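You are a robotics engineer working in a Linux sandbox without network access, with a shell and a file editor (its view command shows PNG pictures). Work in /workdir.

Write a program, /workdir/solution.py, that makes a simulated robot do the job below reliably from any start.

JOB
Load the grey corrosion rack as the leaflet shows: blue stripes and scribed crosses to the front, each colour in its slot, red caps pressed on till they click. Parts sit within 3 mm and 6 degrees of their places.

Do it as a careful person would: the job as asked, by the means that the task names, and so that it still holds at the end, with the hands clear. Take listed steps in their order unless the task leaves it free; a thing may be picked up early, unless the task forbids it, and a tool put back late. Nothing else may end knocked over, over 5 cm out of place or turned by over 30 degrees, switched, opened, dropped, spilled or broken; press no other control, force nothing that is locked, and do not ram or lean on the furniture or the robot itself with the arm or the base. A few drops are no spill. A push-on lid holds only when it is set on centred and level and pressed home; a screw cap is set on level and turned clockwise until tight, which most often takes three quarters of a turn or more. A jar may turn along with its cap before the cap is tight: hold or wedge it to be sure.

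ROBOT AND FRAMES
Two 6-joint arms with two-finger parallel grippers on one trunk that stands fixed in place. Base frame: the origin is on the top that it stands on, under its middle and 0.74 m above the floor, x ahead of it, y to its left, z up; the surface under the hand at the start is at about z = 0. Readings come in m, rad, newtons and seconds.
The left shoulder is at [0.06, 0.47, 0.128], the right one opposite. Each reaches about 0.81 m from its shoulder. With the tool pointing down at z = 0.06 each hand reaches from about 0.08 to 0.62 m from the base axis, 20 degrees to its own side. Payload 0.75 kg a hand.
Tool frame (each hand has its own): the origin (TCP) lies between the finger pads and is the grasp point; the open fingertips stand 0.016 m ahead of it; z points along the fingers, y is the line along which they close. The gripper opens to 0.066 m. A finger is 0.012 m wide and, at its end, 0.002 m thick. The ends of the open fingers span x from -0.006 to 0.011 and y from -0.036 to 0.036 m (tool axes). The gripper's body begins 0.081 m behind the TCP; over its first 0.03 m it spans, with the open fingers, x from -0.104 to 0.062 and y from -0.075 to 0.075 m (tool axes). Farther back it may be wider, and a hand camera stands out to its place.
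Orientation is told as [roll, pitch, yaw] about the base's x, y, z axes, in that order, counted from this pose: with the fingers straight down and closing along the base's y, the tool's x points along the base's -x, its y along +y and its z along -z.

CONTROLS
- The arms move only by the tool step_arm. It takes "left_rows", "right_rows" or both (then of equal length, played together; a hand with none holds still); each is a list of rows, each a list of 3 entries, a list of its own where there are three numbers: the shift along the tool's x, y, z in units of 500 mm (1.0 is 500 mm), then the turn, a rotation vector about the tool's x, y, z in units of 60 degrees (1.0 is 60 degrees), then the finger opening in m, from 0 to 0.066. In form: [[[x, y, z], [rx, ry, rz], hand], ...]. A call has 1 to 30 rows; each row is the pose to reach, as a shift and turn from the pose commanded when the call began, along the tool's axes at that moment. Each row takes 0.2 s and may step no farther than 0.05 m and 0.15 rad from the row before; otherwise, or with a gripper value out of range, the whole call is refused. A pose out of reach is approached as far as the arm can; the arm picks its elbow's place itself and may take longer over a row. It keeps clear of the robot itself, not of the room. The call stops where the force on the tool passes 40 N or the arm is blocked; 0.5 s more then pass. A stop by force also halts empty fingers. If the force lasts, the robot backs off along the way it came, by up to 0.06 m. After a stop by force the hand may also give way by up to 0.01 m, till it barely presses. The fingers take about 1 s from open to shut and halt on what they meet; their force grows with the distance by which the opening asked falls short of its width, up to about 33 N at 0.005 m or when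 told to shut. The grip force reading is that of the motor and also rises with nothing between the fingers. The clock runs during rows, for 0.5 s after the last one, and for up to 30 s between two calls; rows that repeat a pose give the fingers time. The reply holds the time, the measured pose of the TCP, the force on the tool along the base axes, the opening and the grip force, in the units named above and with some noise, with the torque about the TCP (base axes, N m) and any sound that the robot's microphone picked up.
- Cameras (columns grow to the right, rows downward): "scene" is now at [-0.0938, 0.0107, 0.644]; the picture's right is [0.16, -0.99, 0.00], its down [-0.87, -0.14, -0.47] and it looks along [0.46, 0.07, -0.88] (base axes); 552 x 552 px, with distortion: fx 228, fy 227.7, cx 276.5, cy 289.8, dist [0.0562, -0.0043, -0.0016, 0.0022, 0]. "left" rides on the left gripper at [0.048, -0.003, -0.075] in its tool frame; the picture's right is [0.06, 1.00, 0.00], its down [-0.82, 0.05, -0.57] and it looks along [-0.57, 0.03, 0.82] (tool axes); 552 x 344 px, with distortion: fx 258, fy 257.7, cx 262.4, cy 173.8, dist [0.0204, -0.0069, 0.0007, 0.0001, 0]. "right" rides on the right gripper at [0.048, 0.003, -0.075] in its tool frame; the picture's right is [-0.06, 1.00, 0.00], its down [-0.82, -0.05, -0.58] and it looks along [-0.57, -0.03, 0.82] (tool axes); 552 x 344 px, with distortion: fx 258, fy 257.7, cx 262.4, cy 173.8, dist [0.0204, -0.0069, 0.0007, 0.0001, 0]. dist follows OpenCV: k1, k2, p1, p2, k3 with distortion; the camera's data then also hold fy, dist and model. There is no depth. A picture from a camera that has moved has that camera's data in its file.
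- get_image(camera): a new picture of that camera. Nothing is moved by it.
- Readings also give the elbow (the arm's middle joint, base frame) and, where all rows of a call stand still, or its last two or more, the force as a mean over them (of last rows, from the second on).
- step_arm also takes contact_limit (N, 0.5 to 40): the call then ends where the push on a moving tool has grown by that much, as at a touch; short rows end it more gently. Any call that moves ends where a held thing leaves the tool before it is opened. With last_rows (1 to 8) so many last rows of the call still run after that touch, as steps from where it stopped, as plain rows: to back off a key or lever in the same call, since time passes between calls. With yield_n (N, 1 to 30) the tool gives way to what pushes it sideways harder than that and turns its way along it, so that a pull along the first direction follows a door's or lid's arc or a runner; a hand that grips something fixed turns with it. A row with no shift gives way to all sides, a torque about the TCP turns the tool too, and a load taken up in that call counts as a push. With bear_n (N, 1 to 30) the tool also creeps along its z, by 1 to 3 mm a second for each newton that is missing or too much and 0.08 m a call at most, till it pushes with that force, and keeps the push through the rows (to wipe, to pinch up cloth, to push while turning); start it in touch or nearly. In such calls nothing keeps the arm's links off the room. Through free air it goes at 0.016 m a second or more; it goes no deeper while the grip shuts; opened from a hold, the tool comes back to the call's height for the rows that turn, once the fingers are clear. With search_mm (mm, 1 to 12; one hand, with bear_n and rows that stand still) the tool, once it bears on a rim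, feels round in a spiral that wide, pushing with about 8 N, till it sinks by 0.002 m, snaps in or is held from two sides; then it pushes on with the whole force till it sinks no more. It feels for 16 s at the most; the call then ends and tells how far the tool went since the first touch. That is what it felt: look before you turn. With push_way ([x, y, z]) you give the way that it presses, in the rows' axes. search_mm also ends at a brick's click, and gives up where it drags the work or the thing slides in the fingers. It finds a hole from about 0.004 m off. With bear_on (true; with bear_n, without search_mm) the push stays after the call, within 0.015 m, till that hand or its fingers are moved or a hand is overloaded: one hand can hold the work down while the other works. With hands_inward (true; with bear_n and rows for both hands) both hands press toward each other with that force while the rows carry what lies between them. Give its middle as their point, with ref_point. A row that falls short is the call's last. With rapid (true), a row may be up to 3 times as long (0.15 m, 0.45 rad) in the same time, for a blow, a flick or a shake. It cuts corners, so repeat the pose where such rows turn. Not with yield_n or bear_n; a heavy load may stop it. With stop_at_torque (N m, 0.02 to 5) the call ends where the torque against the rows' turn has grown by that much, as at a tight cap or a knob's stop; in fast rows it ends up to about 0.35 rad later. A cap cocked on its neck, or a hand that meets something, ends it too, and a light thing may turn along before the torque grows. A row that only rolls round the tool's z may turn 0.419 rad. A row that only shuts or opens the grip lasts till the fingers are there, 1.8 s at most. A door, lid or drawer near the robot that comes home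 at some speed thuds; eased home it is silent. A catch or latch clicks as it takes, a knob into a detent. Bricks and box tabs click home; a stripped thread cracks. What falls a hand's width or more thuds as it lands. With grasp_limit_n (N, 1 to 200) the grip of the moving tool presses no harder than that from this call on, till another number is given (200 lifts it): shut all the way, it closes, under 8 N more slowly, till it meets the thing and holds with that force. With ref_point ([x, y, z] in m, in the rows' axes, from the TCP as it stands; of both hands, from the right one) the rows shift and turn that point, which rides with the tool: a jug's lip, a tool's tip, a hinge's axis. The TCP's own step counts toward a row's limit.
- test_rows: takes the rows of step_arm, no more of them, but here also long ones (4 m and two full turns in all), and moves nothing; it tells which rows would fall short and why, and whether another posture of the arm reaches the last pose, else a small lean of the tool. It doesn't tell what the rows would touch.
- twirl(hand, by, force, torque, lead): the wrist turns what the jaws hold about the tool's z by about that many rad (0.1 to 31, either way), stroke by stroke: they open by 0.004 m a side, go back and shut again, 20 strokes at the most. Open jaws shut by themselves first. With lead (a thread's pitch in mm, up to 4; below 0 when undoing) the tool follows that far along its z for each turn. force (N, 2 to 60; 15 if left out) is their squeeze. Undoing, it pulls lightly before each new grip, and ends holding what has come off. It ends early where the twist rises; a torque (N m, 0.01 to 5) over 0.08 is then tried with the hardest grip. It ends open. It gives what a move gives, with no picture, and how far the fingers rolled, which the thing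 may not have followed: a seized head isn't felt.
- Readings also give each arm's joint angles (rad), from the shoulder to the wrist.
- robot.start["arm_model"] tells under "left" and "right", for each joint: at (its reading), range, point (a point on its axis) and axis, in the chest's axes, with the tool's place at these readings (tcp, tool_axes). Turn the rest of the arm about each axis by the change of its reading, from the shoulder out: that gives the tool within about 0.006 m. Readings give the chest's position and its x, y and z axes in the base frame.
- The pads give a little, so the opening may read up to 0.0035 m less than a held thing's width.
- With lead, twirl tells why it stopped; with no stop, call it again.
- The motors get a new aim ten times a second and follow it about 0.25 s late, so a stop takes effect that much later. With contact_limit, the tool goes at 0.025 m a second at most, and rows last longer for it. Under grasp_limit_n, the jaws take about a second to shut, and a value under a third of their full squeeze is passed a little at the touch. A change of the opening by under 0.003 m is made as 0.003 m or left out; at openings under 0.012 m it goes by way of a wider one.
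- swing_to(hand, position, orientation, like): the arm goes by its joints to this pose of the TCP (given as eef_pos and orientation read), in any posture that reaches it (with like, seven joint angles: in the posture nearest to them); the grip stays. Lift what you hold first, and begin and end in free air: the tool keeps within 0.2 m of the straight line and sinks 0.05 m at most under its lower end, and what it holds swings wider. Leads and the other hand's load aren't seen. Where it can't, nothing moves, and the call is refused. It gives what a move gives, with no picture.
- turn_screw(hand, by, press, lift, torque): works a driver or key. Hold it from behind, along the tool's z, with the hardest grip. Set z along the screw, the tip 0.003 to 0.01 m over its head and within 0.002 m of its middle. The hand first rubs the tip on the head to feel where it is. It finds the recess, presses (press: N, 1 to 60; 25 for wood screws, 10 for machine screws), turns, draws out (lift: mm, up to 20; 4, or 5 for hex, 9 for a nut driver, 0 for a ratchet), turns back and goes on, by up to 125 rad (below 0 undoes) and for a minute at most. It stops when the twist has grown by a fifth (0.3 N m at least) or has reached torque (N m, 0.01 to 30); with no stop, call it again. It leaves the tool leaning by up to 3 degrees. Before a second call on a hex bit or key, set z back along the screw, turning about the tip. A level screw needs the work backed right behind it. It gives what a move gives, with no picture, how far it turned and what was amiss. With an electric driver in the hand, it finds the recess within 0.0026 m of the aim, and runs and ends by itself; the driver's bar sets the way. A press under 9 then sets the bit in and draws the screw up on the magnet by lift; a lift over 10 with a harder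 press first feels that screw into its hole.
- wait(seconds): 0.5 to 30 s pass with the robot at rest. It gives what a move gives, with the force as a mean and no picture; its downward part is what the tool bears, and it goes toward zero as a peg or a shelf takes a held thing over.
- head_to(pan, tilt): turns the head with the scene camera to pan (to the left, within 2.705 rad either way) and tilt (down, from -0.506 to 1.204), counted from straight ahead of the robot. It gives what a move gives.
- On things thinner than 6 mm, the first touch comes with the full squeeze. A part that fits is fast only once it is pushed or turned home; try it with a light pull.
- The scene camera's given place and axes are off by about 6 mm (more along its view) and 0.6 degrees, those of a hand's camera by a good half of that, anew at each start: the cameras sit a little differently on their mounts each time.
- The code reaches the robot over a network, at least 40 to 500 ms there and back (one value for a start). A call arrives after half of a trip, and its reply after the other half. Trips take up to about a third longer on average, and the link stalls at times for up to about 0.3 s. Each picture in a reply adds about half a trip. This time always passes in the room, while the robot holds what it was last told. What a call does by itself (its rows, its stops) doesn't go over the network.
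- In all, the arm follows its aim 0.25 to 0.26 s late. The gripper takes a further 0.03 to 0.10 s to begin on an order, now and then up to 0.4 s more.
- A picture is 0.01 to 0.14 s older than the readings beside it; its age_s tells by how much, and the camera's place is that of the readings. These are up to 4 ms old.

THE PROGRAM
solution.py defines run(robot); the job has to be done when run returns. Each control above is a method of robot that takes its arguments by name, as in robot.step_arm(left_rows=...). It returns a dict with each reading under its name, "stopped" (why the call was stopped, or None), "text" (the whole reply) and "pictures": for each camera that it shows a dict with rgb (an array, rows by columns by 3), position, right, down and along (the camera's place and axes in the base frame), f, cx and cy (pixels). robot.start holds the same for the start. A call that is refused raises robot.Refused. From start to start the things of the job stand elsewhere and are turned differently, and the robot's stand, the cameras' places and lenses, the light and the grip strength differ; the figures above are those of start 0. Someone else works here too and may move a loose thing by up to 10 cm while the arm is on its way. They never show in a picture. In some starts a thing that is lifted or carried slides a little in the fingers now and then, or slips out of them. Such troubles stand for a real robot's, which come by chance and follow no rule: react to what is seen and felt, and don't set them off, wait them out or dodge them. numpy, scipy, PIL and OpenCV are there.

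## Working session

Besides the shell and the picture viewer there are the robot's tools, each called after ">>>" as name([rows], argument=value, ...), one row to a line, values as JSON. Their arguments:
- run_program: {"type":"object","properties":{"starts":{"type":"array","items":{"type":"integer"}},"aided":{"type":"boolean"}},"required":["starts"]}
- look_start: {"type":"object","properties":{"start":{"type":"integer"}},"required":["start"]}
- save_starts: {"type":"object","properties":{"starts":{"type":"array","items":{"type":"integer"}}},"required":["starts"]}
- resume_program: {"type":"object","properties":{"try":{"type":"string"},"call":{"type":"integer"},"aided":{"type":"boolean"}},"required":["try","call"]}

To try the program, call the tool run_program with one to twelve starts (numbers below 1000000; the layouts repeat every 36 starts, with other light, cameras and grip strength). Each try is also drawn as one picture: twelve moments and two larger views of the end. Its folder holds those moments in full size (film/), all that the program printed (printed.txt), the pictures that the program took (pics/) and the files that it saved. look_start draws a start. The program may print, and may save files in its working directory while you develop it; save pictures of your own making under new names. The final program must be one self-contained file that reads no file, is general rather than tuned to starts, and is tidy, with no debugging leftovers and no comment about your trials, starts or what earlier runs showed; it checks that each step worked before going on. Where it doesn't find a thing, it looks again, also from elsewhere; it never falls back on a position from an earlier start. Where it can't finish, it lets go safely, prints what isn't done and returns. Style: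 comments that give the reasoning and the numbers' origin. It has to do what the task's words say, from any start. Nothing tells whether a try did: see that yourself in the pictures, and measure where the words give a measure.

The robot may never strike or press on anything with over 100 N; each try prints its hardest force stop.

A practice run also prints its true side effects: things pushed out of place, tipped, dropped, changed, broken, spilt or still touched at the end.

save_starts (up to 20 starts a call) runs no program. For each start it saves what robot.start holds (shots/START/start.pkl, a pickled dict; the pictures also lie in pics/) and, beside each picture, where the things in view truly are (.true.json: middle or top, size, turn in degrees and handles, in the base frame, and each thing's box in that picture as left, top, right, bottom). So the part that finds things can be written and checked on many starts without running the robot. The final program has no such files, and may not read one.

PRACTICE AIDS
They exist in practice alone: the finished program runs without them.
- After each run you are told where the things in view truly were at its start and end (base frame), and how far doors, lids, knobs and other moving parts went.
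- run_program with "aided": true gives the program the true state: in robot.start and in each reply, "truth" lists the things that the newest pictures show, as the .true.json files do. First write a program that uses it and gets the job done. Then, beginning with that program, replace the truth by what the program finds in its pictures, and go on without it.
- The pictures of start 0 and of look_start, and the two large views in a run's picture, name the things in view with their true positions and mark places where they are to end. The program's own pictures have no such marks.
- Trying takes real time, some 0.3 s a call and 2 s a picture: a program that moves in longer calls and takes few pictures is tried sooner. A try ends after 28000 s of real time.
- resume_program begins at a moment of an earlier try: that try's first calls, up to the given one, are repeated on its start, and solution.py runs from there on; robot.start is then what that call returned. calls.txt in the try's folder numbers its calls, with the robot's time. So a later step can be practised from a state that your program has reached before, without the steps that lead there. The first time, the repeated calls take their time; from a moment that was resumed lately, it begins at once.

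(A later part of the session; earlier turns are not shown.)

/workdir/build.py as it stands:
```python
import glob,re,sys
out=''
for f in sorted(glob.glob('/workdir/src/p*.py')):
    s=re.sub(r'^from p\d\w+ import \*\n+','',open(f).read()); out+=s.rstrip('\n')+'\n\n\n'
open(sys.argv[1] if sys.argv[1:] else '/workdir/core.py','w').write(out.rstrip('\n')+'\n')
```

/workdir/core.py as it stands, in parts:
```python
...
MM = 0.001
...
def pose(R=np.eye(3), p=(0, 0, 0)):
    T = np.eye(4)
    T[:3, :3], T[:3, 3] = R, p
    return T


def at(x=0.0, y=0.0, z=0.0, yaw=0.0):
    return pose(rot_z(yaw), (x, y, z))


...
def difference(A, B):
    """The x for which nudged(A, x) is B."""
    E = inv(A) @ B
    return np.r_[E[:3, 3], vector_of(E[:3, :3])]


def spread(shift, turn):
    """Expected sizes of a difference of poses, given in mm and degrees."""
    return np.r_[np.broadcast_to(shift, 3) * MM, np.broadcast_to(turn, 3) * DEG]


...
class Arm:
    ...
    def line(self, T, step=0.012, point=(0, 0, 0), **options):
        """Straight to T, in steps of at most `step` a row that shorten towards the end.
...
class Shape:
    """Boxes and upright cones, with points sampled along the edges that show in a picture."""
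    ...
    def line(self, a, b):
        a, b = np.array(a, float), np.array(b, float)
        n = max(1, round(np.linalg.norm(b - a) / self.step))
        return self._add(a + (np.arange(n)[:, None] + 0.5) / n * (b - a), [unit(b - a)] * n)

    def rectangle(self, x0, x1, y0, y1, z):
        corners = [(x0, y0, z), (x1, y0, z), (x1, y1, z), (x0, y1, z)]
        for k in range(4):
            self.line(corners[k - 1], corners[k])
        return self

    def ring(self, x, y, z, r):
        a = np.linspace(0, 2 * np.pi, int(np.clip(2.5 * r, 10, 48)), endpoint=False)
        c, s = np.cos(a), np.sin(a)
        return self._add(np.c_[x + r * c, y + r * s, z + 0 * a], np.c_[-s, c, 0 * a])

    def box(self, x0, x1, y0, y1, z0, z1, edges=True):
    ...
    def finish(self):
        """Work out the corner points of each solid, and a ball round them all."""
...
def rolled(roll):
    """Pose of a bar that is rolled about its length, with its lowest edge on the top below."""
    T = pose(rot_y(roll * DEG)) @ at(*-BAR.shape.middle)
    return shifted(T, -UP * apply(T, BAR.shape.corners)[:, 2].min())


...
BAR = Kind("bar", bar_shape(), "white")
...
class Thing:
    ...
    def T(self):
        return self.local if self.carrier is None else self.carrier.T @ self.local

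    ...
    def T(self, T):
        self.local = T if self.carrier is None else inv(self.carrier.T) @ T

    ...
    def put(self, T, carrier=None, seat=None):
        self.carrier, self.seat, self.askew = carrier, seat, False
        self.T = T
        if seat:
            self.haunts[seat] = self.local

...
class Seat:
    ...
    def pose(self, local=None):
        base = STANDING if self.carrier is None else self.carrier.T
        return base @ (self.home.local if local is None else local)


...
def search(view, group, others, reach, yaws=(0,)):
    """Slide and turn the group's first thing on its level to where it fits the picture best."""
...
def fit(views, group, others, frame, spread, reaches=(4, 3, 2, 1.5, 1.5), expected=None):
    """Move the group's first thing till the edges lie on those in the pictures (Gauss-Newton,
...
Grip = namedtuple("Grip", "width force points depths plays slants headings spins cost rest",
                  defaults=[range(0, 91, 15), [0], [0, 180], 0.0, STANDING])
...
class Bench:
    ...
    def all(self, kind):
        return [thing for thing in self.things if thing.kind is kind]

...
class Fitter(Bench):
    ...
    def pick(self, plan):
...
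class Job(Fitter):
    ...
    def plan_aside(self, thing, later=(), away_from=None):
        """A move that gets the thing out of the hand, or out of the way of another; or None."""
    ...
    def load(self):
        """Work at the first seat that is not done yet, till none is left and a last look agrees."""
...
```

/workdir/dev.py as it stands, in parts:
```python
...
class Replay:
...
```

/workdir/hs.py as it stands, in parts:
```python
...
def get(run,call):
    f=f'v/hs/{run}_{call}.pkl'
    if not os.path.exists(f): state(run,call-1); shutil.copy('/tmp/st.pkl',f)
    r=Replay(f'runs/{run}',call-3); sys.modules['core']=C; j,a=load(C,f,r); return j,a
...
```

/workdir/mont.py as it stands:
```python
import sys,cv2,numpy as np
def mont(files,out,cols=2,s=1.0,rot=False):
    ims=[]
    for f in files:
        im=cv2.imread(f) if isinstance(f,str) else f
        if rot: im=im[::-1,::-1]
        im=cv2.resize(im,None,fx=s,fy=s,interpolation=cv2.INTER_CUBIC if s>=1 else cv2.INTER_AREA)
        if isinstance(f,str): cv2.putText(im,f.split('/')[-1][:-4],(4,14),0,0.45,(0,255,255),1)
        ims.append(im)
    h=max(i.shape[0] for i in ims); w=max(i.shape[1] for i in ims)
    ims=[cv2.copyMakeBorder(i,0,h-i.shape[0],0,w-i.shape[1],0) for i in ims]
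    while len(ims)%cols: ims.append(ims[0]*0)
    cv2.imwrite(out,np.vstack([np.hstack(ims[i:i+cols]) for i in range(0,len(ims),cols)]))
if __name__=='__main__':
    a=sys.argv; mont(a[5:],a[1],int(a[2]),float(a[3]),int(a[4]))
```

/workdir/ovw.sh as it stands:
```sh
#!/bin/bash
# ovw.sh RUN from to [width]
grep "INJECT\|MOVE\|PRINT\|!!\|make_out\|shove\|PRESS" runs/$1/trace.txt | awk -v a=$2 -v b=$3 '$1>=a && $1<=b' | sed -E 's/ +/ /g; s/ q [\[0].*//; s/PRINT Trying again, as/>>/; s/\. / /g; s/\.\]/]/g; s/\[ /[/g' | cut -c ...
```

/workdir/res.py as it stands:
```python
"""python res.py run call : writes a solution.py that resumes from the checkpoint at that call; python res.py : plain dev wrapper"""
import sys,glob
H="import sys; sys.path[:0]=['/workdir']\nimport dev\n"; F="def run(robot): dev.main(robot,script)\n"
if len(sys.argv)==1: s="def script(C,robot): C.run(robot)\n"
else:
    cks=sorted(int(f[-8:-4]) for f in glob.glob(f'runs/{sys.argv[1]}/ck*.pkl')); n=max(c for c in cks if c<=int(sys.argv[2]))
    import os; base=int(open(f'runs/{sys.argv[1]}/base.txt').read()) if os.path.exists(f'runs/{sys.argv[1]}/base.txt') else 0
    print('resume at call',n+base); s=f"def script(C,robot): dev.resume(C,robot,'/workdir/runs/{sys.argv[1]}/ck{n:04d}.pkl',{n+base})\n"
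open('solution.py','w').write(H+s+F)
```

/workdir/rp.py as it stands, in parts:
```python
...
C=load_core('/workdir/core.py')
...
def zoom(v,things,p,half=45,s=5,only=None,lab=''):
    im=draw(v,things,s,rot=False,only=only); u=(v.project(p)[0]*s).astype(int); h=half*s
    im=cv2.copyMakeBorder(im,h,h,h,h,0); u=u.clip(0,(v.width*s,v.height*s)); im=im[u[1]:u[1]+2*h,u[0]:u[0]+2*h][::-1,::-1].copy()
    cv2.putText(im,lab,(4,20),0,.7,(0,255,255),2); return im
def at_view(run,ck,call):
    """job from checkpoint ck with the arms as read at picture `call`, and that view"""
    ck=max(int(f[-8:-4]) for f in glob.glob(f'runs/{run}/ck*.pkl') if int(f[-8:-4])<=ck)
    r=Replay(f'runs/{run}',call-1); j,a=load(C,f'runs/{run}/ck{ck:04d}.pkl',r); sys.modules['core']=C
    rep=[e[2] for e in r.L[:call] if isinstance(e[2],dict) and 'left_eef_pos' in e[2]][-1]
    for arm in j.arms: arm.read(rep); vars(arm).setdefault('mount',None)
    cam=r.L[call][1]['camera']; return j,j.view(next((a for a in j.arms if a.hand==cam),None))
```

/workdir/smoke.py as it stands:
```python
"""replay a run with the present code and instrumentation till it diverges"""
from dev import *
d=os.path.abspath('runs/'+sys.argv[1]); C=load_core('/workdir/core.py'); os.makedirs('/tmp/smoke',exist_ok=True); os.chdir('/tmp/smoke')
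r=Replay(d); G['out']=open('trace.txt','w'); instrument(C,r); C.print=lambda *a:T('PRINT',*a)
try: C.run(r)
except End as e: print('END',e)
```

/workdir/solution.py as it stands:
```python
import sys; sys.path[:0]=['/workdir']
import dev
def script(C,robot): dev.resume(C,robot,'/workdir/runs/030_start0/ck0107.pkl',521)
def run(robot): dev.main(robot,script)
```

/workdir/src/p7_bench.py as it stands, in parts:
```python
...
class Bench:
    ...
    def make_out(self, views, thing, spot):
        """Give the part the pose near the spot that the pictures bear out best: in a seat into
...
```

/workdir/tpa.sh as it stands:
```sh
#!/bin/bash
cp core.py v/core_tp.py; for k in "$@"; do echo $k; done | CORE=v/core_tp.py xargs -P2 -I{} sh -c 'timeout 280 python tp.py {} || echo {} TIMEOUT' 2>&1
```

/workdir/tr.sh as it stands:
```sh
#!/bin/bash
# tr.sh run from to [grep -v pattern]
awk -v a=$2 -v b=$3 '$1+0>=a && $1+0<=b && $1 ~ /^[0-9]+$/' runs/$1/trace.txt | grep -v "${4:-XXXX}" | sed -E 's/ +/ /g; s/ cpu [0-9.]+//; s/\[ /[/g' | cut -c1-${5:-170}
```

View /workdir/runs/033_start0/film.png

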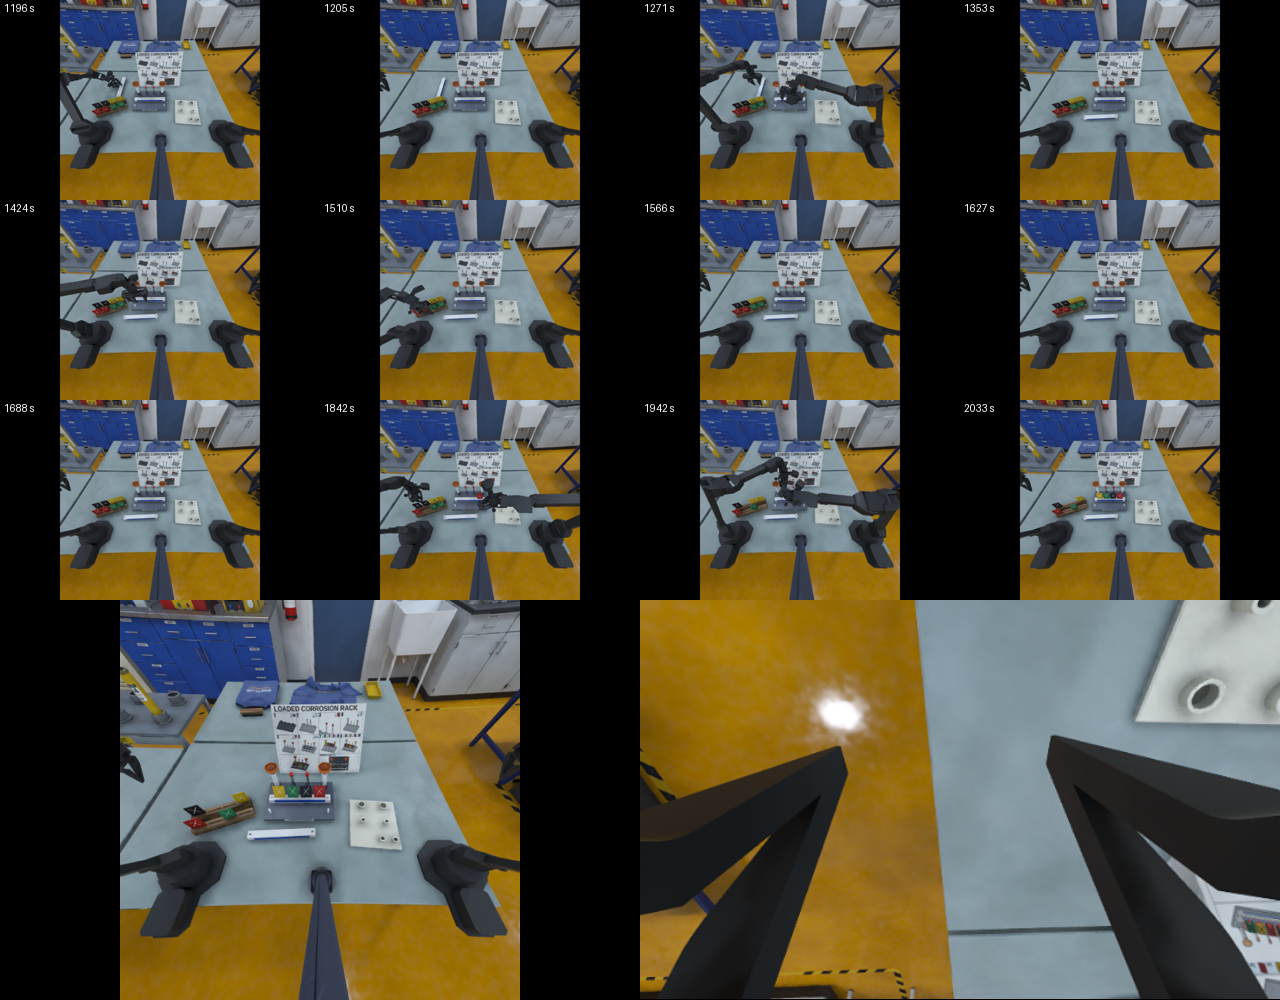

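```bash
cd /workdir && python pa.py <<'E'
@@ 6
          *(Grip(width, 33, [(0, z), (30, z), (-30, z)], [8, 12], [7, 4], [0, 20, 40], [90, -90], rest=rolled(roll))
            for width, z, roll in ((22, 21, 90), (22, 21, -90), (31, 13, 180)))],          # overturned
====
          *(Grip(22, 33, [(0, 21), (30, 21), (-30, 21)], [8, 11], [7, 4], [0, 20, 40], [90, -90], rest=rolled(roll))
            for roll in (90, -90))],                                                       # fallen on its side
@@ 9
        # An overturned bar is stood on an edge, from which it falls: onto its base if it leans by
...
        for x, y in product(np.arange(0.16
====
        found, clear = [], 0.014
        if on_its_side(thing):
            # Stood on an edge, it falls onto its base if it leans by under 54 degrees.
            rests, clear = [rolled(-40 * np.sign(thing.T[2, 0]))], 0.03
@@ 9
            plan = thing.kind is BAR and thing.T[2, 2] < 0.7 and self.plan_aside(thing)
====
            plan = on_its_side(thing) and self.plan_aside(thing)
@@ 8
        if thing.kind is BAR and thing.T[2, 2] < 0.85:
====
        if on_its_side(thing):
@@ 8
def clasped(thing, tool, gap):
====
def on_its_side(thing):
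    return thing.kind is BAR and abs(thing.T[2, 0]) > 0.5


def clasped(thing, tool, gap):
E
ls runs/029_start0/ck04* | tr '\n' ' '; python res.py 029_start0 434
```

```text
runs/029_start0/ck0404.pkl runs/029_start0/ck0414.pkl runs/029_start0/ck0434.pkl runs/029_start0/ck0449.pkl runs/029_start0/ck0464.pkl runs/029_start0/ck0479.pkl resume at call 434
```

>>> resume_program(try="029_start0", call=434)

```text
start 0: the program ran to its end; ended at 1501 s after 213 calls; force stops 0; side effects: none; picture: runs/034_start0/film.png
truly, at the start (base frame, m): slotted bar middle [0.429, 0.463, 0.011], turned -95.0 degrees; slotted bar middle [0.513, 0.424, 0.011], turned -92.0 degrees; scribed panel middle [0.277, 0.519, 0.051], turned -68.0 degrees; scribed panel middle [0.218, 0.496, 0.051], turned -68.0 degrees; scribed panel middle [0.322, 0.408, 0.051], turned -68.0 degrees; scribed panel middle [0.262, 0.384, 0.051], turned -68.0 degrees; scribed panel middle [0.344, 0.352, 0.051], turned -68.0 degrees; scribed panel middle [0.284, 0.328, 0.051], turned -68.0 degrees; scribed panel middle [0.299, 0.464, 0.051], turned -68.0 degrees; scribed panel middle [0.24, 0.44, 0.051], turned -68.0 degrees; rod sample middle [0.163, -0.244, 0.057], turned -95.0 degrees; measuring tube middle [0.328, -0.185, 0.06], turned -95.0 degrees; fog funnel middle [0.218, -0.155, 0.046], turned 176.0 degrees; rod sample middle [0.159, -0.294, 0.057], turned -95.0 degrees; measuring tube middle [0.32, -0.28, 0.06], turned -95.0 degrees; fog funnel middle [0.475, -0.324, 0.036], turned -47.0 degrees
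truly, at the end (base frame, m): 
Trying again, as no hand can bring a bar to its seat. x5; Not done: bars, panels of the front row. x1
```

```bash
cd /workdir; ./ovw.sh 034_start0 0 720 170 | head -20; sed -n 140,165p dev.py
```

```text
 12 956 make_out bar 0.76 [408.4 463.4 11 ] [0.0, 0.0, -1.0] cpu 12.1
 15 973 >> no hand can bring a bar to its seat.
 27 1004 make_out bar 0.72 [408.4 463.4 11.4] [0.0, -0.0, -1.0] cpu 13.5
 30 1023 >> no hand can bring a bar to its seat.
 42 1054 make_out bar 0.72 [408.3 463.2 11.5] [0.0, 0.0, -1.0] cpu 13.0
 45 1072 >> no hand can bring a bar to its seat.
 57 1105 make_out bar 0.72 [408.3 463.1 11.5] [0.0, 0.0, -1.0] cpu 15.5
 60 1126 >> no hand can bring a bar to its seat.
 72 1159 make_out bar 0.72 [408.1 463.1 11.5] [0.0, 0.0, -1.0] cpu 15.0
 75 1180 >> no hand can bring a bar to its seat.
 87 1212 make_out bar 0.71 [408.2 463.2 11.4] [0.0, 0.0, -1.0] cpu 14.8
 90 1233 MOVE left red panel [233 440 15] -> [344 5 29] cost 3.2 (g0.1 pick 0.1 put 3.1) slant 10 cam low open 28 depth 5
 119 1294 MOVE left black panel [292 463 15] -> [344 65 30] cost 0.8 (g0.0 pick 0.1 put 0.7) slant 0 cam high open 28 depth 9
 147 1350 MOVE left green panel [276 331 14] -> [344 125 30] cost 0.8 (g0.0 pick 0.0 put 0.7) slant 0 cam high open 28 depth 9
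 174 1401 MOVE left yellow panel [315 407 15] -> [344 185 30] cost 2.9 (g1.0 pick 0.0 put 1.9) slant 30 cam high open 28 depth 7
 213 1500 PRINT Not done: bars, panels of the front row.
    C.print=pr
    try: script(C,r)
    except Exception: T(traceback.format_exc()); print(traceback.format_exc()[-200:])
    import collections; print('; '.join(f'{s[:70]} x{n}' for s,n in list(collections.Counter(said).items())[:10]))
    T(f'done real {time.time()-t:.0f} cpu {time.process_time():.0f}',{k:np.round(v).tolist() for k,v in r.real.items()})
def start_no(): return int(os.getcwd().split('start')[-1])
def resume(C,robot,path,base):
    open('base.txt','w').write(str(base))
    j,a=load(C,path,robot); fresh=C.Job(robot)
    for k,v in vars(fresh).items(): vars(j).setdefault(k,v)
    for arm,f in zip(j.arms,fresh.arms):
        for k,v in vars(f).items(): vars(arm).setdefault(k,v)
    for t in j.things:
        for k,v in vars(C.Thing(t.kind,t.local)).items(): vars(t).setdefault(k,v)
        t.failures=[]
    for k in [k for k in j.seats if k[1] in C.ROWS and not any(j.occupant(s) for s in j.seats[k])]: del j.seats[k]
    j.attempts.clear()
    if j.lost: j.recover()
    j.begin=lambda:None; C.Job.__getstate__=lambda s:{k:v for k,v in vars(s).items() if k!='begin'}
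    J=C.Job
    class Once:
        def __call__(s,robot): C.Job=J; return j
    C.Job=Once(); C.run(robot)
```

```bash
cd /workdir && python - <<'E'
import cv2,numpy as np,glob
f=sorted(glob.glob('runs/034_start0/pics/*_left.png'))[:3]
cv2.imwrite('v/a.png',np.hstack([cv2.imread(x)[::-1,::-1] for x in f]))
E
```

```text
(no output)
```

View /workdir/v/a.png

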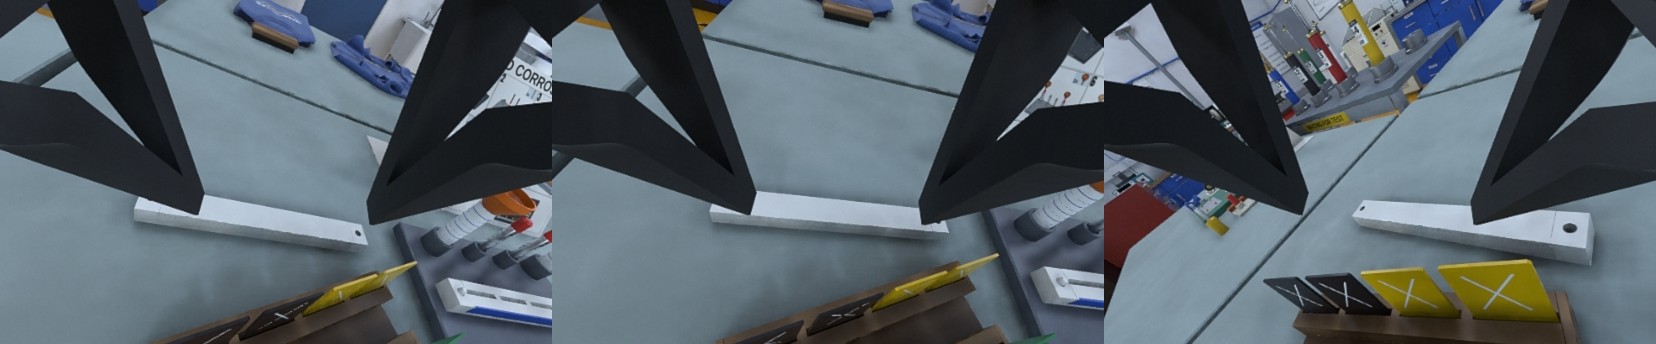

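```bash
cd /workdir && ./tr.sh 033_start0 94 106 'zzzz' 130 | tail -14; cat > t1.py <<'E'
from rp import *
j,v=at_view('033_start0',100,105); t=[t for t in j.all(C.BAR) if not t.seat][0]; print(t.middle,t.T[:3,2])
a=zoom(v,j.things,t.middle,170,2,only=[t]); T=t.T
C.search(v,[t],j.things,0.01,np.linspace(-.07,.07,7)); print(C.fit([v],[t],j.things,C.at(*t.middle),C.ON_LEVEL)[0],t.middle)
mont([a,zoom(v,j.things,t.middle,170,2,only=[t])],'v/a.png',2,1)
E
python t1.py
```

```text
 94 1484 make_out bar 0.61 [185.3 162. 11.7] [-0.0, 0.0, -1.0]
 97 1512 fit bar 1v 0.53 [0.4 -0.9 -0.1 0. -0. -0.2]
 100 1518 fit bar 1v 0.53 [-1.2 -0.3 0.1 -0. 0. 0.2]
 100 1518 inspect bar -> True
 100 1518 look_round bar -> 0.76
 100 1518 track_down bar -> True
 100 1518 relocate -> None
 100 1518 choose 
 100 1518 MOVE left bar [183. 162. 23.] -> [150. 160. 43.] cost 2.3 (g0.4 pick 0.4 put 1.6) slant 180 cam low open 45 depth 0 q [-
 102 1546 fingers 45 -> 44.7
 105 1552 fit bar 1v 0.40 [-0.3 0.4 0. 0. 0. -0.5]
 105 1552 look_again bar -> False
 105 1552 PRINT Trying again, as the bar is not where it was.
 105 1552 RECOVER
[0.2 0.2 0. ] [-0.  0. -1.]
0.39655172413793105 [0.2 0.2 0. ]
```

View /workdir/v/a.png

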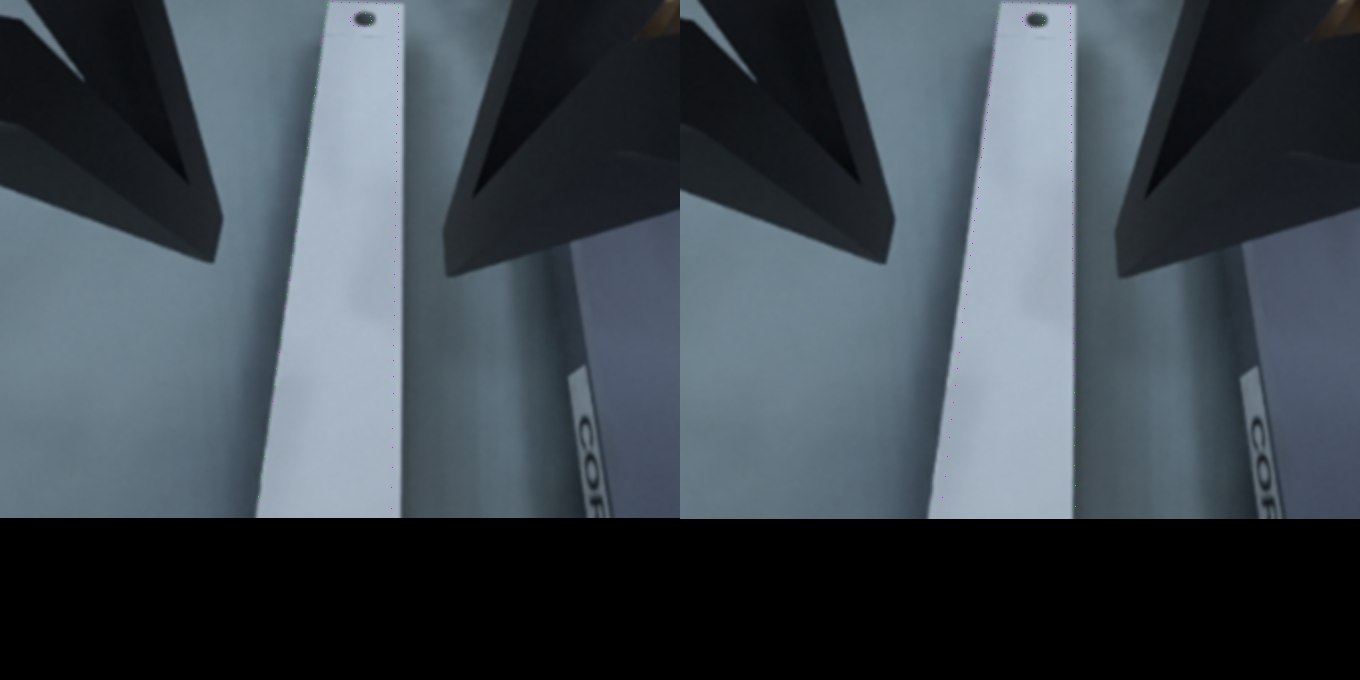

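```bash
cd /workdir && python - <<'E'
import json,glob
f=glob.glob('shots/0/pics/*scene*.true.json')[0]; d=json.load(open(f)); d=d if isinstance(d,list) else d.get('things',d)
print([x for x in d if 'bar' in str(x)][0])
E
grep -h "fingers 0 -> [23][0-9]" runs/029_start{30,31,32}/trace.txt | awk '{print $NF}' | tr '\n' ' '; cat bq.py | head -30
```

```text
{'name': 'slotted bar', 'centre': [0.429, 0.463, 0.011], 'size': [0.276, 0.032, 0.022], 'yaw': -95.0, 'tilt': 0, 'foot_top_z': [0.0, 0.022], 'box': [136, 211, 215, 238]}
23.1 22.8 32.0 31.6 23.1 22.9 31.7 31.7 31.7 31.7 23.0 23.2 31.5 31.5 """bq.py run ... : bar measures: change at both feet (rack axes) and place over the pegs"""
from hs import *
np.set_printoptions(precision=1,suppress=True,linewidth=200,sign=' ')
for run in sys.argv[1:]:
    for call,kind,was in cases(run):
        if kind!='bar': continue
        try: j,(arm,seat)=get(run,call)
        except Exception as e: print(run,call,'ERR',repr(e)[:60]); continue
        if not seat.carrier: continue
        t=arm.held; L0=t.local; V=[]; st=C.Job.stereo
        def stereo(s,*x):
            out=st(s,*x); V[:]=out[0]; return out
        C.Job.stereo=stereo; j.measure_held(arm,seat); C.Job.stereo=st
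        F=[(0,.127,0),(0,-.127,0)]; S=C.inv(seat.pose())
        a=C.apply(S@arm.T@L0,F)*1e3; b=C.apply(S@t.T,F)*1e3; b0=b-np.array(F)*1e3
        print(run[4:],call,arm.hand[0],'chg',(b-a).ravel(),'at',b0.ravel(),'eyes',[(C.apply(S,v.eye)*1e3).round().astype(int).tolist() for v in V],flush=True)
```

```bash
cd /workdir && cat > t1.py <<'E'
import sys; sys.argv=['x']
from mo import *
def shape(b0,b1,t0,t1):
    s=C.Shape(4).box(b0,b1,-138,138,0,22,edges=False).rectangle(b0,b1,-138,138,0).rectangle(t0,t1,-138,138,22)
    for x,y in C.product((b0,b1),(138,-138)): s.line((x,y,0),(x,y,22))
    for y,z in C.product((127,-127),(0,22)): s.ring(0,y,z,4.5)
    for y in C.SLOT_Y: s.rectangle(-0.6,5.0,y-26,y+26,22)
    return s.finish()
VAR=[(-14.6,15.4,-14.6,15.4),(-16,16,-16,16),(-16,16,-14.6,16),(-16,16,-14.6,15.4),(-15.6,15.6,-15.6,15.6),(-16,16,-15.3,15.7)]
def f(i):
    j,V,t,spot=get(i); j.make_out(V,t,spot); T=t.T; out=f'{i} {T[2,2]:.0f}: '
    for v in VAR:
        t.shape=shape(*v); t.T=T; s=C.fit(V,[t],j.things,C.at(*t.middle),C.spread(4,8),(4,3,2,1.5,1.5))[0]; d=C.difference(T,t.T)
        out+=f'{s:.2f} x{d[0]*1e3:+.1f} z{d[2]*1e3:+.1f} | '
    return out
with mp.Pool(2) as p: print('\n'.join(p.map(f,[6,12,22,30,38,39,76,56,66,77,82,83],1)))
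E
python t1.py
```

```text
6 1: 0.76 x-0.0 z+0.0 | 0.65 x-0.6 z-0.4 | 0.79 x-0.9 z-0.1 | 0.75 x-1.1 z-0.2 | 0.64 x+1.2 z-0.4 | 0.70 x-0.7 z-0.7 | 
12 1: 0.92 x+0.8 z-0.5 | 0.81 x-0.4 z-0.9 | 0.88 x-0.5 z-0.6 | 0.86 x-0.6 z+0.1 | 0.82 x+2.2 z-1.9 | 0.88 x-0.6 z-0.5 | 
22 1: 0.85 x+0.0 z+0.8 | 0.82 x-1.3 z+0.8 | 0.89 x-1.0 z+0.5 | 0.78 x-0.8 z-0.3 | 0.77 x+1.7 z-0.8 | 0.86 x-1.2 z+0.8 | 
30 1: 0.87 x-0.1 z+0.1 | 0.77 x-1.5 z+0.8 | 0.82 x-0.0 z+0.4 | 0.85 x+1.5 z+0.1 | 0.72 x+0.9 z+0.2 | 0.83 x-0.7 z+0.5 | 
38 1: 0.85 x-0.4 z-0.1 | 0.80 x-0.6 z-0.1 | 0.92 x-1.0 z-0.1 | 0.91 x-0.8 z-0.2 | 0.79 x-1.5 z+0.6 | 0.85 x-1.4 z+0.5 | 
39 1: 0.86 x+1.7 z-0.7 | 0.86 x-0.0 z-0.3 | 0.96 x-0.1 z-0.3 | 0.91 x+0.3 z-0.3 | 0.85 x-0.4 z-0.1 | 0.92 x-0.2 z-0.1 | 
76 1: 0.77 x-0.4 z+1.2 | 0.83 x-0.1 z+0.6 | 0.83 x-0.2 z+1.0 | 0.83 x+0.3 z+1.2 | 0.86 x-0.4 z+0.9 | 0.86 x+0.1 z+0.8 | 
56 1: 0.83 x-0.0 z-0.0 | 0.83 x-0.8 z-0.0 | 0.94 x-0.8 z+0.0 | 0.89 x-0.9 z-0.2 | 0.77 x-0.7 z-0.3 | 0.90 x-0.9 z-0.0 | 
66 -0: 0.94 x+3.7 z-2.1 | 0.95 x+2.9 z-1.6 | 0.95 x+2.9 z-1.6 | 0.95 x+3.4 z-1.9 | 0.95 x+3.4 z-1.9 | 0.95 x+3.2 z-1.7 | 
77 -0: 0.77 x+3.7 z+1.5 | 0.78 x+2.5 z+0.8 | 0.76 x+3.2 z+1.4 | 0.77 x+3.1 z+1.3 | 0.77 x+3.6 z+1.3 | 0.77 x+3.1 z+1.2 | 
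82 -1: 0.72 x-0.6 z-0.1 | 0.97 x+0.3 z-0.7 | 0.97 x+0.3 z-0.7 | 0.97 x+0.3 z-0.7 | 0.95 x+0.5 z-0.9 | 0.97 x+0.3 z-0.7 | 
83 -1: 0.73 x-0.1 z+0.5 | 0.95 x-0.6 z-0.3 | 0.98 x-0.6 z-0.3 | 0.98 x-0.6 z-0.3 | 0.90 x-0.3 z-0.7 | 0.97 x-0.5 z-0.3 | 
```

```bash
cd /workdir && cat bh.py; python bh.py 029_start30 029_start31 029_start32 029_start33 029_start34 2>&1 | tail -12; python pa.py <<'E'
@@ 3
    shape = Shape(4).box(-14.6, 15.4, -138, 138, 0, 22)
====
    """The stripe wraps 1.4 mm over the top's front edge, where white and blue meet."""
    shape = Shape(4).box(-16, 16, -138, 138, 0, 22, edges=False)
    shape.rectangle(-16, 16, -138, 138, 0).rectangle(-14.6, 16, -138, 138, 22)
    for x, y in product((-16, 16), (-138, 138)):
        shape.line((x, y, 0), (x, y, 22))
@@ 5
        bar.T = bar.T @ at(0.8 * MM, yaw=np.pi)
====
        bar.T = bar.T @ at(yaw=np.pi)
@@ 6
    BAR: [Grip(31, 33,
====
    BAR: [Grip(32, 33,
E
python bh.py 029_start30 029_start31 029_start32 029_start33 029_start34 2>&1 | tail -12
```

```text
"""at-home bar measures (true offset is within 0.5 mm) with the given core"""
from hs import *
import re
np.set_printoptions(precision=1,suppress=True,linewidth=200,sign=' ')
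if len(sys.argv)>1:
    import rp,hs
    C=hs.C=rp.C=load_core(sys.argv[1])
E=[]
for run,call in [('024_start9',350),('024_start9',379),('024_start9',416),('028_start22',399),('028_start22',437),('028_start22',467),('024_start13',366),('024_start13',394),('024_start13',423),('024_start35',363),('024_start35',390),('024_start35',448),('024_start7',364),('024_start7',392),('024_start7',456)]:
    j,(arm,seat)=get(run,call); t=arm.held; j.measure_held(arm,seat); F=[(0,.127,0),(0,-.127,0)]
    E.append((C.apply(C.inv(seat.pose())@t.T,F)-F).ravel()*1e3)
E=np.array(E); print(E.T); print('mean',E.mean(0),'rms',np.sqrt((E**2).mean(0)))
Traceback (most recent call last):
  File "/workdir/bh.py", line 7, in <module>
    C=hs.C=rp.C=load_core(sys.argv[1])
                ~~~~~~~~~^^^^^^^^^^^^^
  File "/workdir/dev.py", line 9, in load_core
    m=types.ModuleType('core'); sys.modules['core']=m; exec(compile(open(path).read(),path,'exec'),m.__dict__); return m
                                                                    ~~~~^^^^^^
FileNotFoundError: [Errno 2] No such file or directory: '029_start30'
Traceback (most recent call last):
  File "/workdir/bh.py", line 7, in <module>
    C=hs.C=rp.C=load_core(sys.argv[1])
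                ~~~~~~~~~^^^^^^^^^^^^^
  File "/workdir/dev.py", line 9, in load_core
    m=types.ModuleType('core'); sys.modules['core']=m; exec(compile(open(path).read(),path,'exec'),m.__dict__); return m
                                                                    ~~~~^^^^^^
FileNotFoundError: [Errno 2] No such file or directory: '029_start30'
```

```bash
cd /workdir && (python bh.py runs/034_start0/core_used.py 2>&1 | tail -1) & (cd /workdir; sleep 20; python bh.py 2>&1 | tail -7); wait
```

```text
mean [ 0.2 -0.2  1.4  0.4 -0.2  1.3] rms [ 0.8  0.6  1.5  0.7  0.6  1.5]
[[-0.6  0.3  0.   0.4 -0.1 -0.5  1.6 -0.1  0.5  0.2  0.3 -0.3  1.  -0.4  0.1]
 [-0.2  0.3 -0.3 -0.3  0.1 -1.7 -1.  -0.5 -0.1  0.6 -0.2 -0.4  0.1 -0.8 -0.5]
 [ 2.   0.8  1.1  0.6  0.6  0.5  0.5  2.2  0.9  2.4  0.7  0.6  2.4  1.7  1.5]
 [ 0.3 -0.2  0.3  0.4  0.1  1.5  1.6 -0.2  1.3 -0.   0.1  0.3  0.8  0.  -0.5]
 [-0.2  0.3 -0.3 -0.3  0.1 -1.7 -1.  -0.5 -0.1  0.6 -0.2 -0.4  0.1 -0.8 -0.5]
 [ 1.   1.   0.6  0.6  1.7 -0.3  0.5  0.3  0.7  2.2  0.   0.7  1.5  2.5 -0.2]]
mean [ 0.2 -0.3  1.2  0.4 -0.3  0.9] rms [ 0.6  0.6  1.4  0.7  0.6  1.2]
```

```bash
cd /workdir && python pa.py <<'E'
@@ 6
            for roll in (90, -90))],                                                       # fallen on its side
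====
            for roll in (90, -90)),                                                        # fallen on its side
          Grip(32, 33, [(0, 11)], [19], [2.5], [0, 20], [90, -90], rest=rolled(180))],     # or on its top
@@ 9
        if on_its_side(thing):
...
        for x, y in product(np.arange(0.16
====
        if overturned(thing):
            # Stood on an edge, a bar falls onto its base or top if it leans by under 54 degrees,
            # and else onto a side. The hand clears the table at up to 57 degrees.
            rolls = (123, -123) if thing.T[2, 2] < -0.7 else [-40 * np.sign(thing.T[2, 0])]
            rests, clear = [rolled(roll) for roll in rolls], 0.03
@@ 9
            plan = on_its_side(thing) and
====
            plan = overturned(thing) and
@@ 8
        if on_its_side(thing):
====
        if overturned(thing):
@@ 8
def on_its_side(thing):
    return thing.kind is BAR and abs(thing.T[2, 0]) > 0.5
====
def overturned(thing):
    return thing.kind is BAR and thing.T[2, 2] < 0.85
@@ 5
def overturned(T, things):
====
def rolled_over(T, things):
@@ 7
for guess in overturned(T, self.things)]:
====
for guess in rolled_over(T, self.things)]:
E
cat > t1.py <<'E'
from rp import *
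r=Replay('runs/034_start0',15); j,a=load(C,'runs/034_start0/ck0015.pkl',r); sys.modules['core']=C
t=[t for t in j.all(C.BAR) if not t.seat][0]; t.put(C.at(.408,.463,0,-.1)@C.rolled(180)); t.doubt=.001; j.lost=[]
t0=time.time(); p=j.plan_aside(t); print(time.time()-t0, p and (p.cost,p.pick.q,p.put.q,p.seat.pose()[:3,3]))
E
python t1.py
```

```text
2.2821760177612305 (np.float64(2.043387488631842), array([-0. ,  0.2,  2.1,  0.1,  0.9, -1.5]), array([-1.7,  0.3,  2.3,  1.2,  1.1,  2.2]), array([0.2, 0.2, 0. ]))
```

```bash
cd /workdir && python pa.py <<'E'
@@ 8
thing.T[2, 2] < 0.85
====
(abs(thing.T[2, 0]) > 0.5 or thing.T[2, 2] < 0)
E
python res.py 029_start0 434
```

```text
resume at call 434
```

>>> resume_program(try="029_start0", call=434)

```text
start 0: the program ran to its end; ended at 2138 s after 487 calls; force stops 0; side effects: none; picture: runs/035_start0/film.png
truly, at the start (base frame, m): slotted bar middle [0.429, 0.463, 0.011], turned -95.0 degrees; slotted bar middle [0.513, 0.424, 0.011], turned -92.0 degrees; scribed panel middle [0.277, 0.519, 0.051], turned -68.0 degrees; scribed panel middle [0.218, 0.496, 0.051], turned -68.0 degrees; scribed panel middle [0.322, 0.408, 0.051], turned -68.0 degrees; scribed panel middle [0.262, 0.384, 0.051], turned -68.0 degrees; scribed panel middle [0.344, 0.352, 0.051], turned -68.0 degrees; scribed panel middle [0.284, 0.328, 0.051], turned -68.0 degrees; scribed panel middle [0.299, 0.464, 0.051], turned -68.0 degrees; scribed panel middle [0.24, 0.44, 0.051], turned -68.0 degrees; rod sample middle [0.163, -0.244, 0.057], turned -95.0 degrees; measuring tube middle [0.328, -0.185, 0.06], turned -95.0 degrees; fog funnel middle [0.218, -0.155, 0.046], turned 176.0 degrees; rod sample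 middle [0.159, -0.294, 0.057], turned -95.0 degrees; measuring tube middle [0.32, -0.28, 0.06], turned -95.0 degrees; fog funnel middle [0.475, -0.324, 0.036], turned -47.0 degrees
truly, at the end (base frame, m): slotted bar middle [0.288, 0.095, 0.034], turned -90.0 degrees; slotted bar middle [0.354, 0.094, 0.034], turned -90.0 degrees; scribed panel middle [0.364, 0.064, 0.064], turned -90.0 degrees; scribed panel middle [0.297, 0.124, 0.064], turned -90.0 degrees; scribed panel middle [0.364, 0.184, 0.064], turned -90.0 degrees; scribed panel middle [0.297, 0.003, 0.064], turned -90.0 degrees; scribed panel middle [0.297, 0.065, 0.064], turned -90.0 degrees; scribed panel middle [0.364, 0.125, 0.064], turned -90.0 degrees; scribed panel middle [0.297, 0.185, 0.064], turned -90.0 degrees; scribed panel middle [0.364, 0.005, 0.064], turned -90.0 degrees; rod sample middle [0.43, 0.06, 0.07], turned -132.0 degrees; measuring tube middle [0.43, 0.207, 0.073], turned -90.0 degrees; fog funnel middle [0.43, 0.207, 0.121], turned -141.0 degrees; rod sample middle [0.43, 0.13, 0.07], turned -166.0 degrees; measuring tube middle [0.43, -0.017, 0.073], turned -90.0 degrees; fog funnel middle [0.43, -0.017, 0.121], turned -18.0 degrees
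Trying again, as the red panel has slid in the fingers. x1; Trying again, as the left arm was stopped: stopped in row 8 (left hand x1; The rack is loaded. x1
```

```bash
cd /workdir; ./ovw.sh 035_start0 0 200 150 | head -12; python build.py && python smoke.py 024_start12 | tail -2; ./tpa.sh 0 | tail -3; python build.py /workdir/solution.py; wc -l solution.py
```

```text
 12 956 make_out bar 0.95 [409.4 463.5 10.9] [0.0, 0.0, -1.0] cpu 15.8
 15 977 MOVE left bar [410 464 22] -> [191 160 25] cost 2.1 (g0.0 pick 0.1 put 1.9) slant 180 cam low open 37 depth 0
 54 1087 make_out bar 0.98 [213.3 159.2 11.7] [0.0, 0.0, -1.0] cpu 17.5
 60 1117 MOVE left bar [213 160 23] -> [151 160 25] cost 1.9 (g0.0 pick 0.0 put 1.9) slant 180 cam low open 37 depth 0
 97 1217 make_out bar 0.89 [170.5 159.3 11.8] [0.0, 0.0, -1.0] cpu 15.4
 103 1246 MOVE left bar [171 159 23] -> [151 160 25] cost 2.3 (g0.0 pick 0.4 put 1.9) slant 180 cam low open 37 depth 0
 142 1358 make_out bar 0.82 [143.7 167.7 17.4] [1.0, -0.0, 0.0] cpu 13.6
 148 1385 MOVE left bar [132 163 17] -> [153 200 10] cost 2.3 (g0.4 pick 0.0 put 1.9) slant 90 cam high open 36 depth 0
 184 1484 make_out bar 0.86 [153.6 199.1 11.5] [-0.0, 0.0, 1.0] cpu 16.3
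 193 1520 MOVE left bar [155 198 0] -> [282 95 24] cost 1.0 (g0.4 pick 0.2 put 0.4) slant 0 cam high open 50 depth 29
END 79 wanted swing_to None
0 rR2 rR1 cR4 cR2 tL2 tR0 fL1 fR1 bL3 bL1 pL3 pL1 pL1 pL3 pL0 pL0 pL1 pL1 cpu 34
2908 solution.py
```

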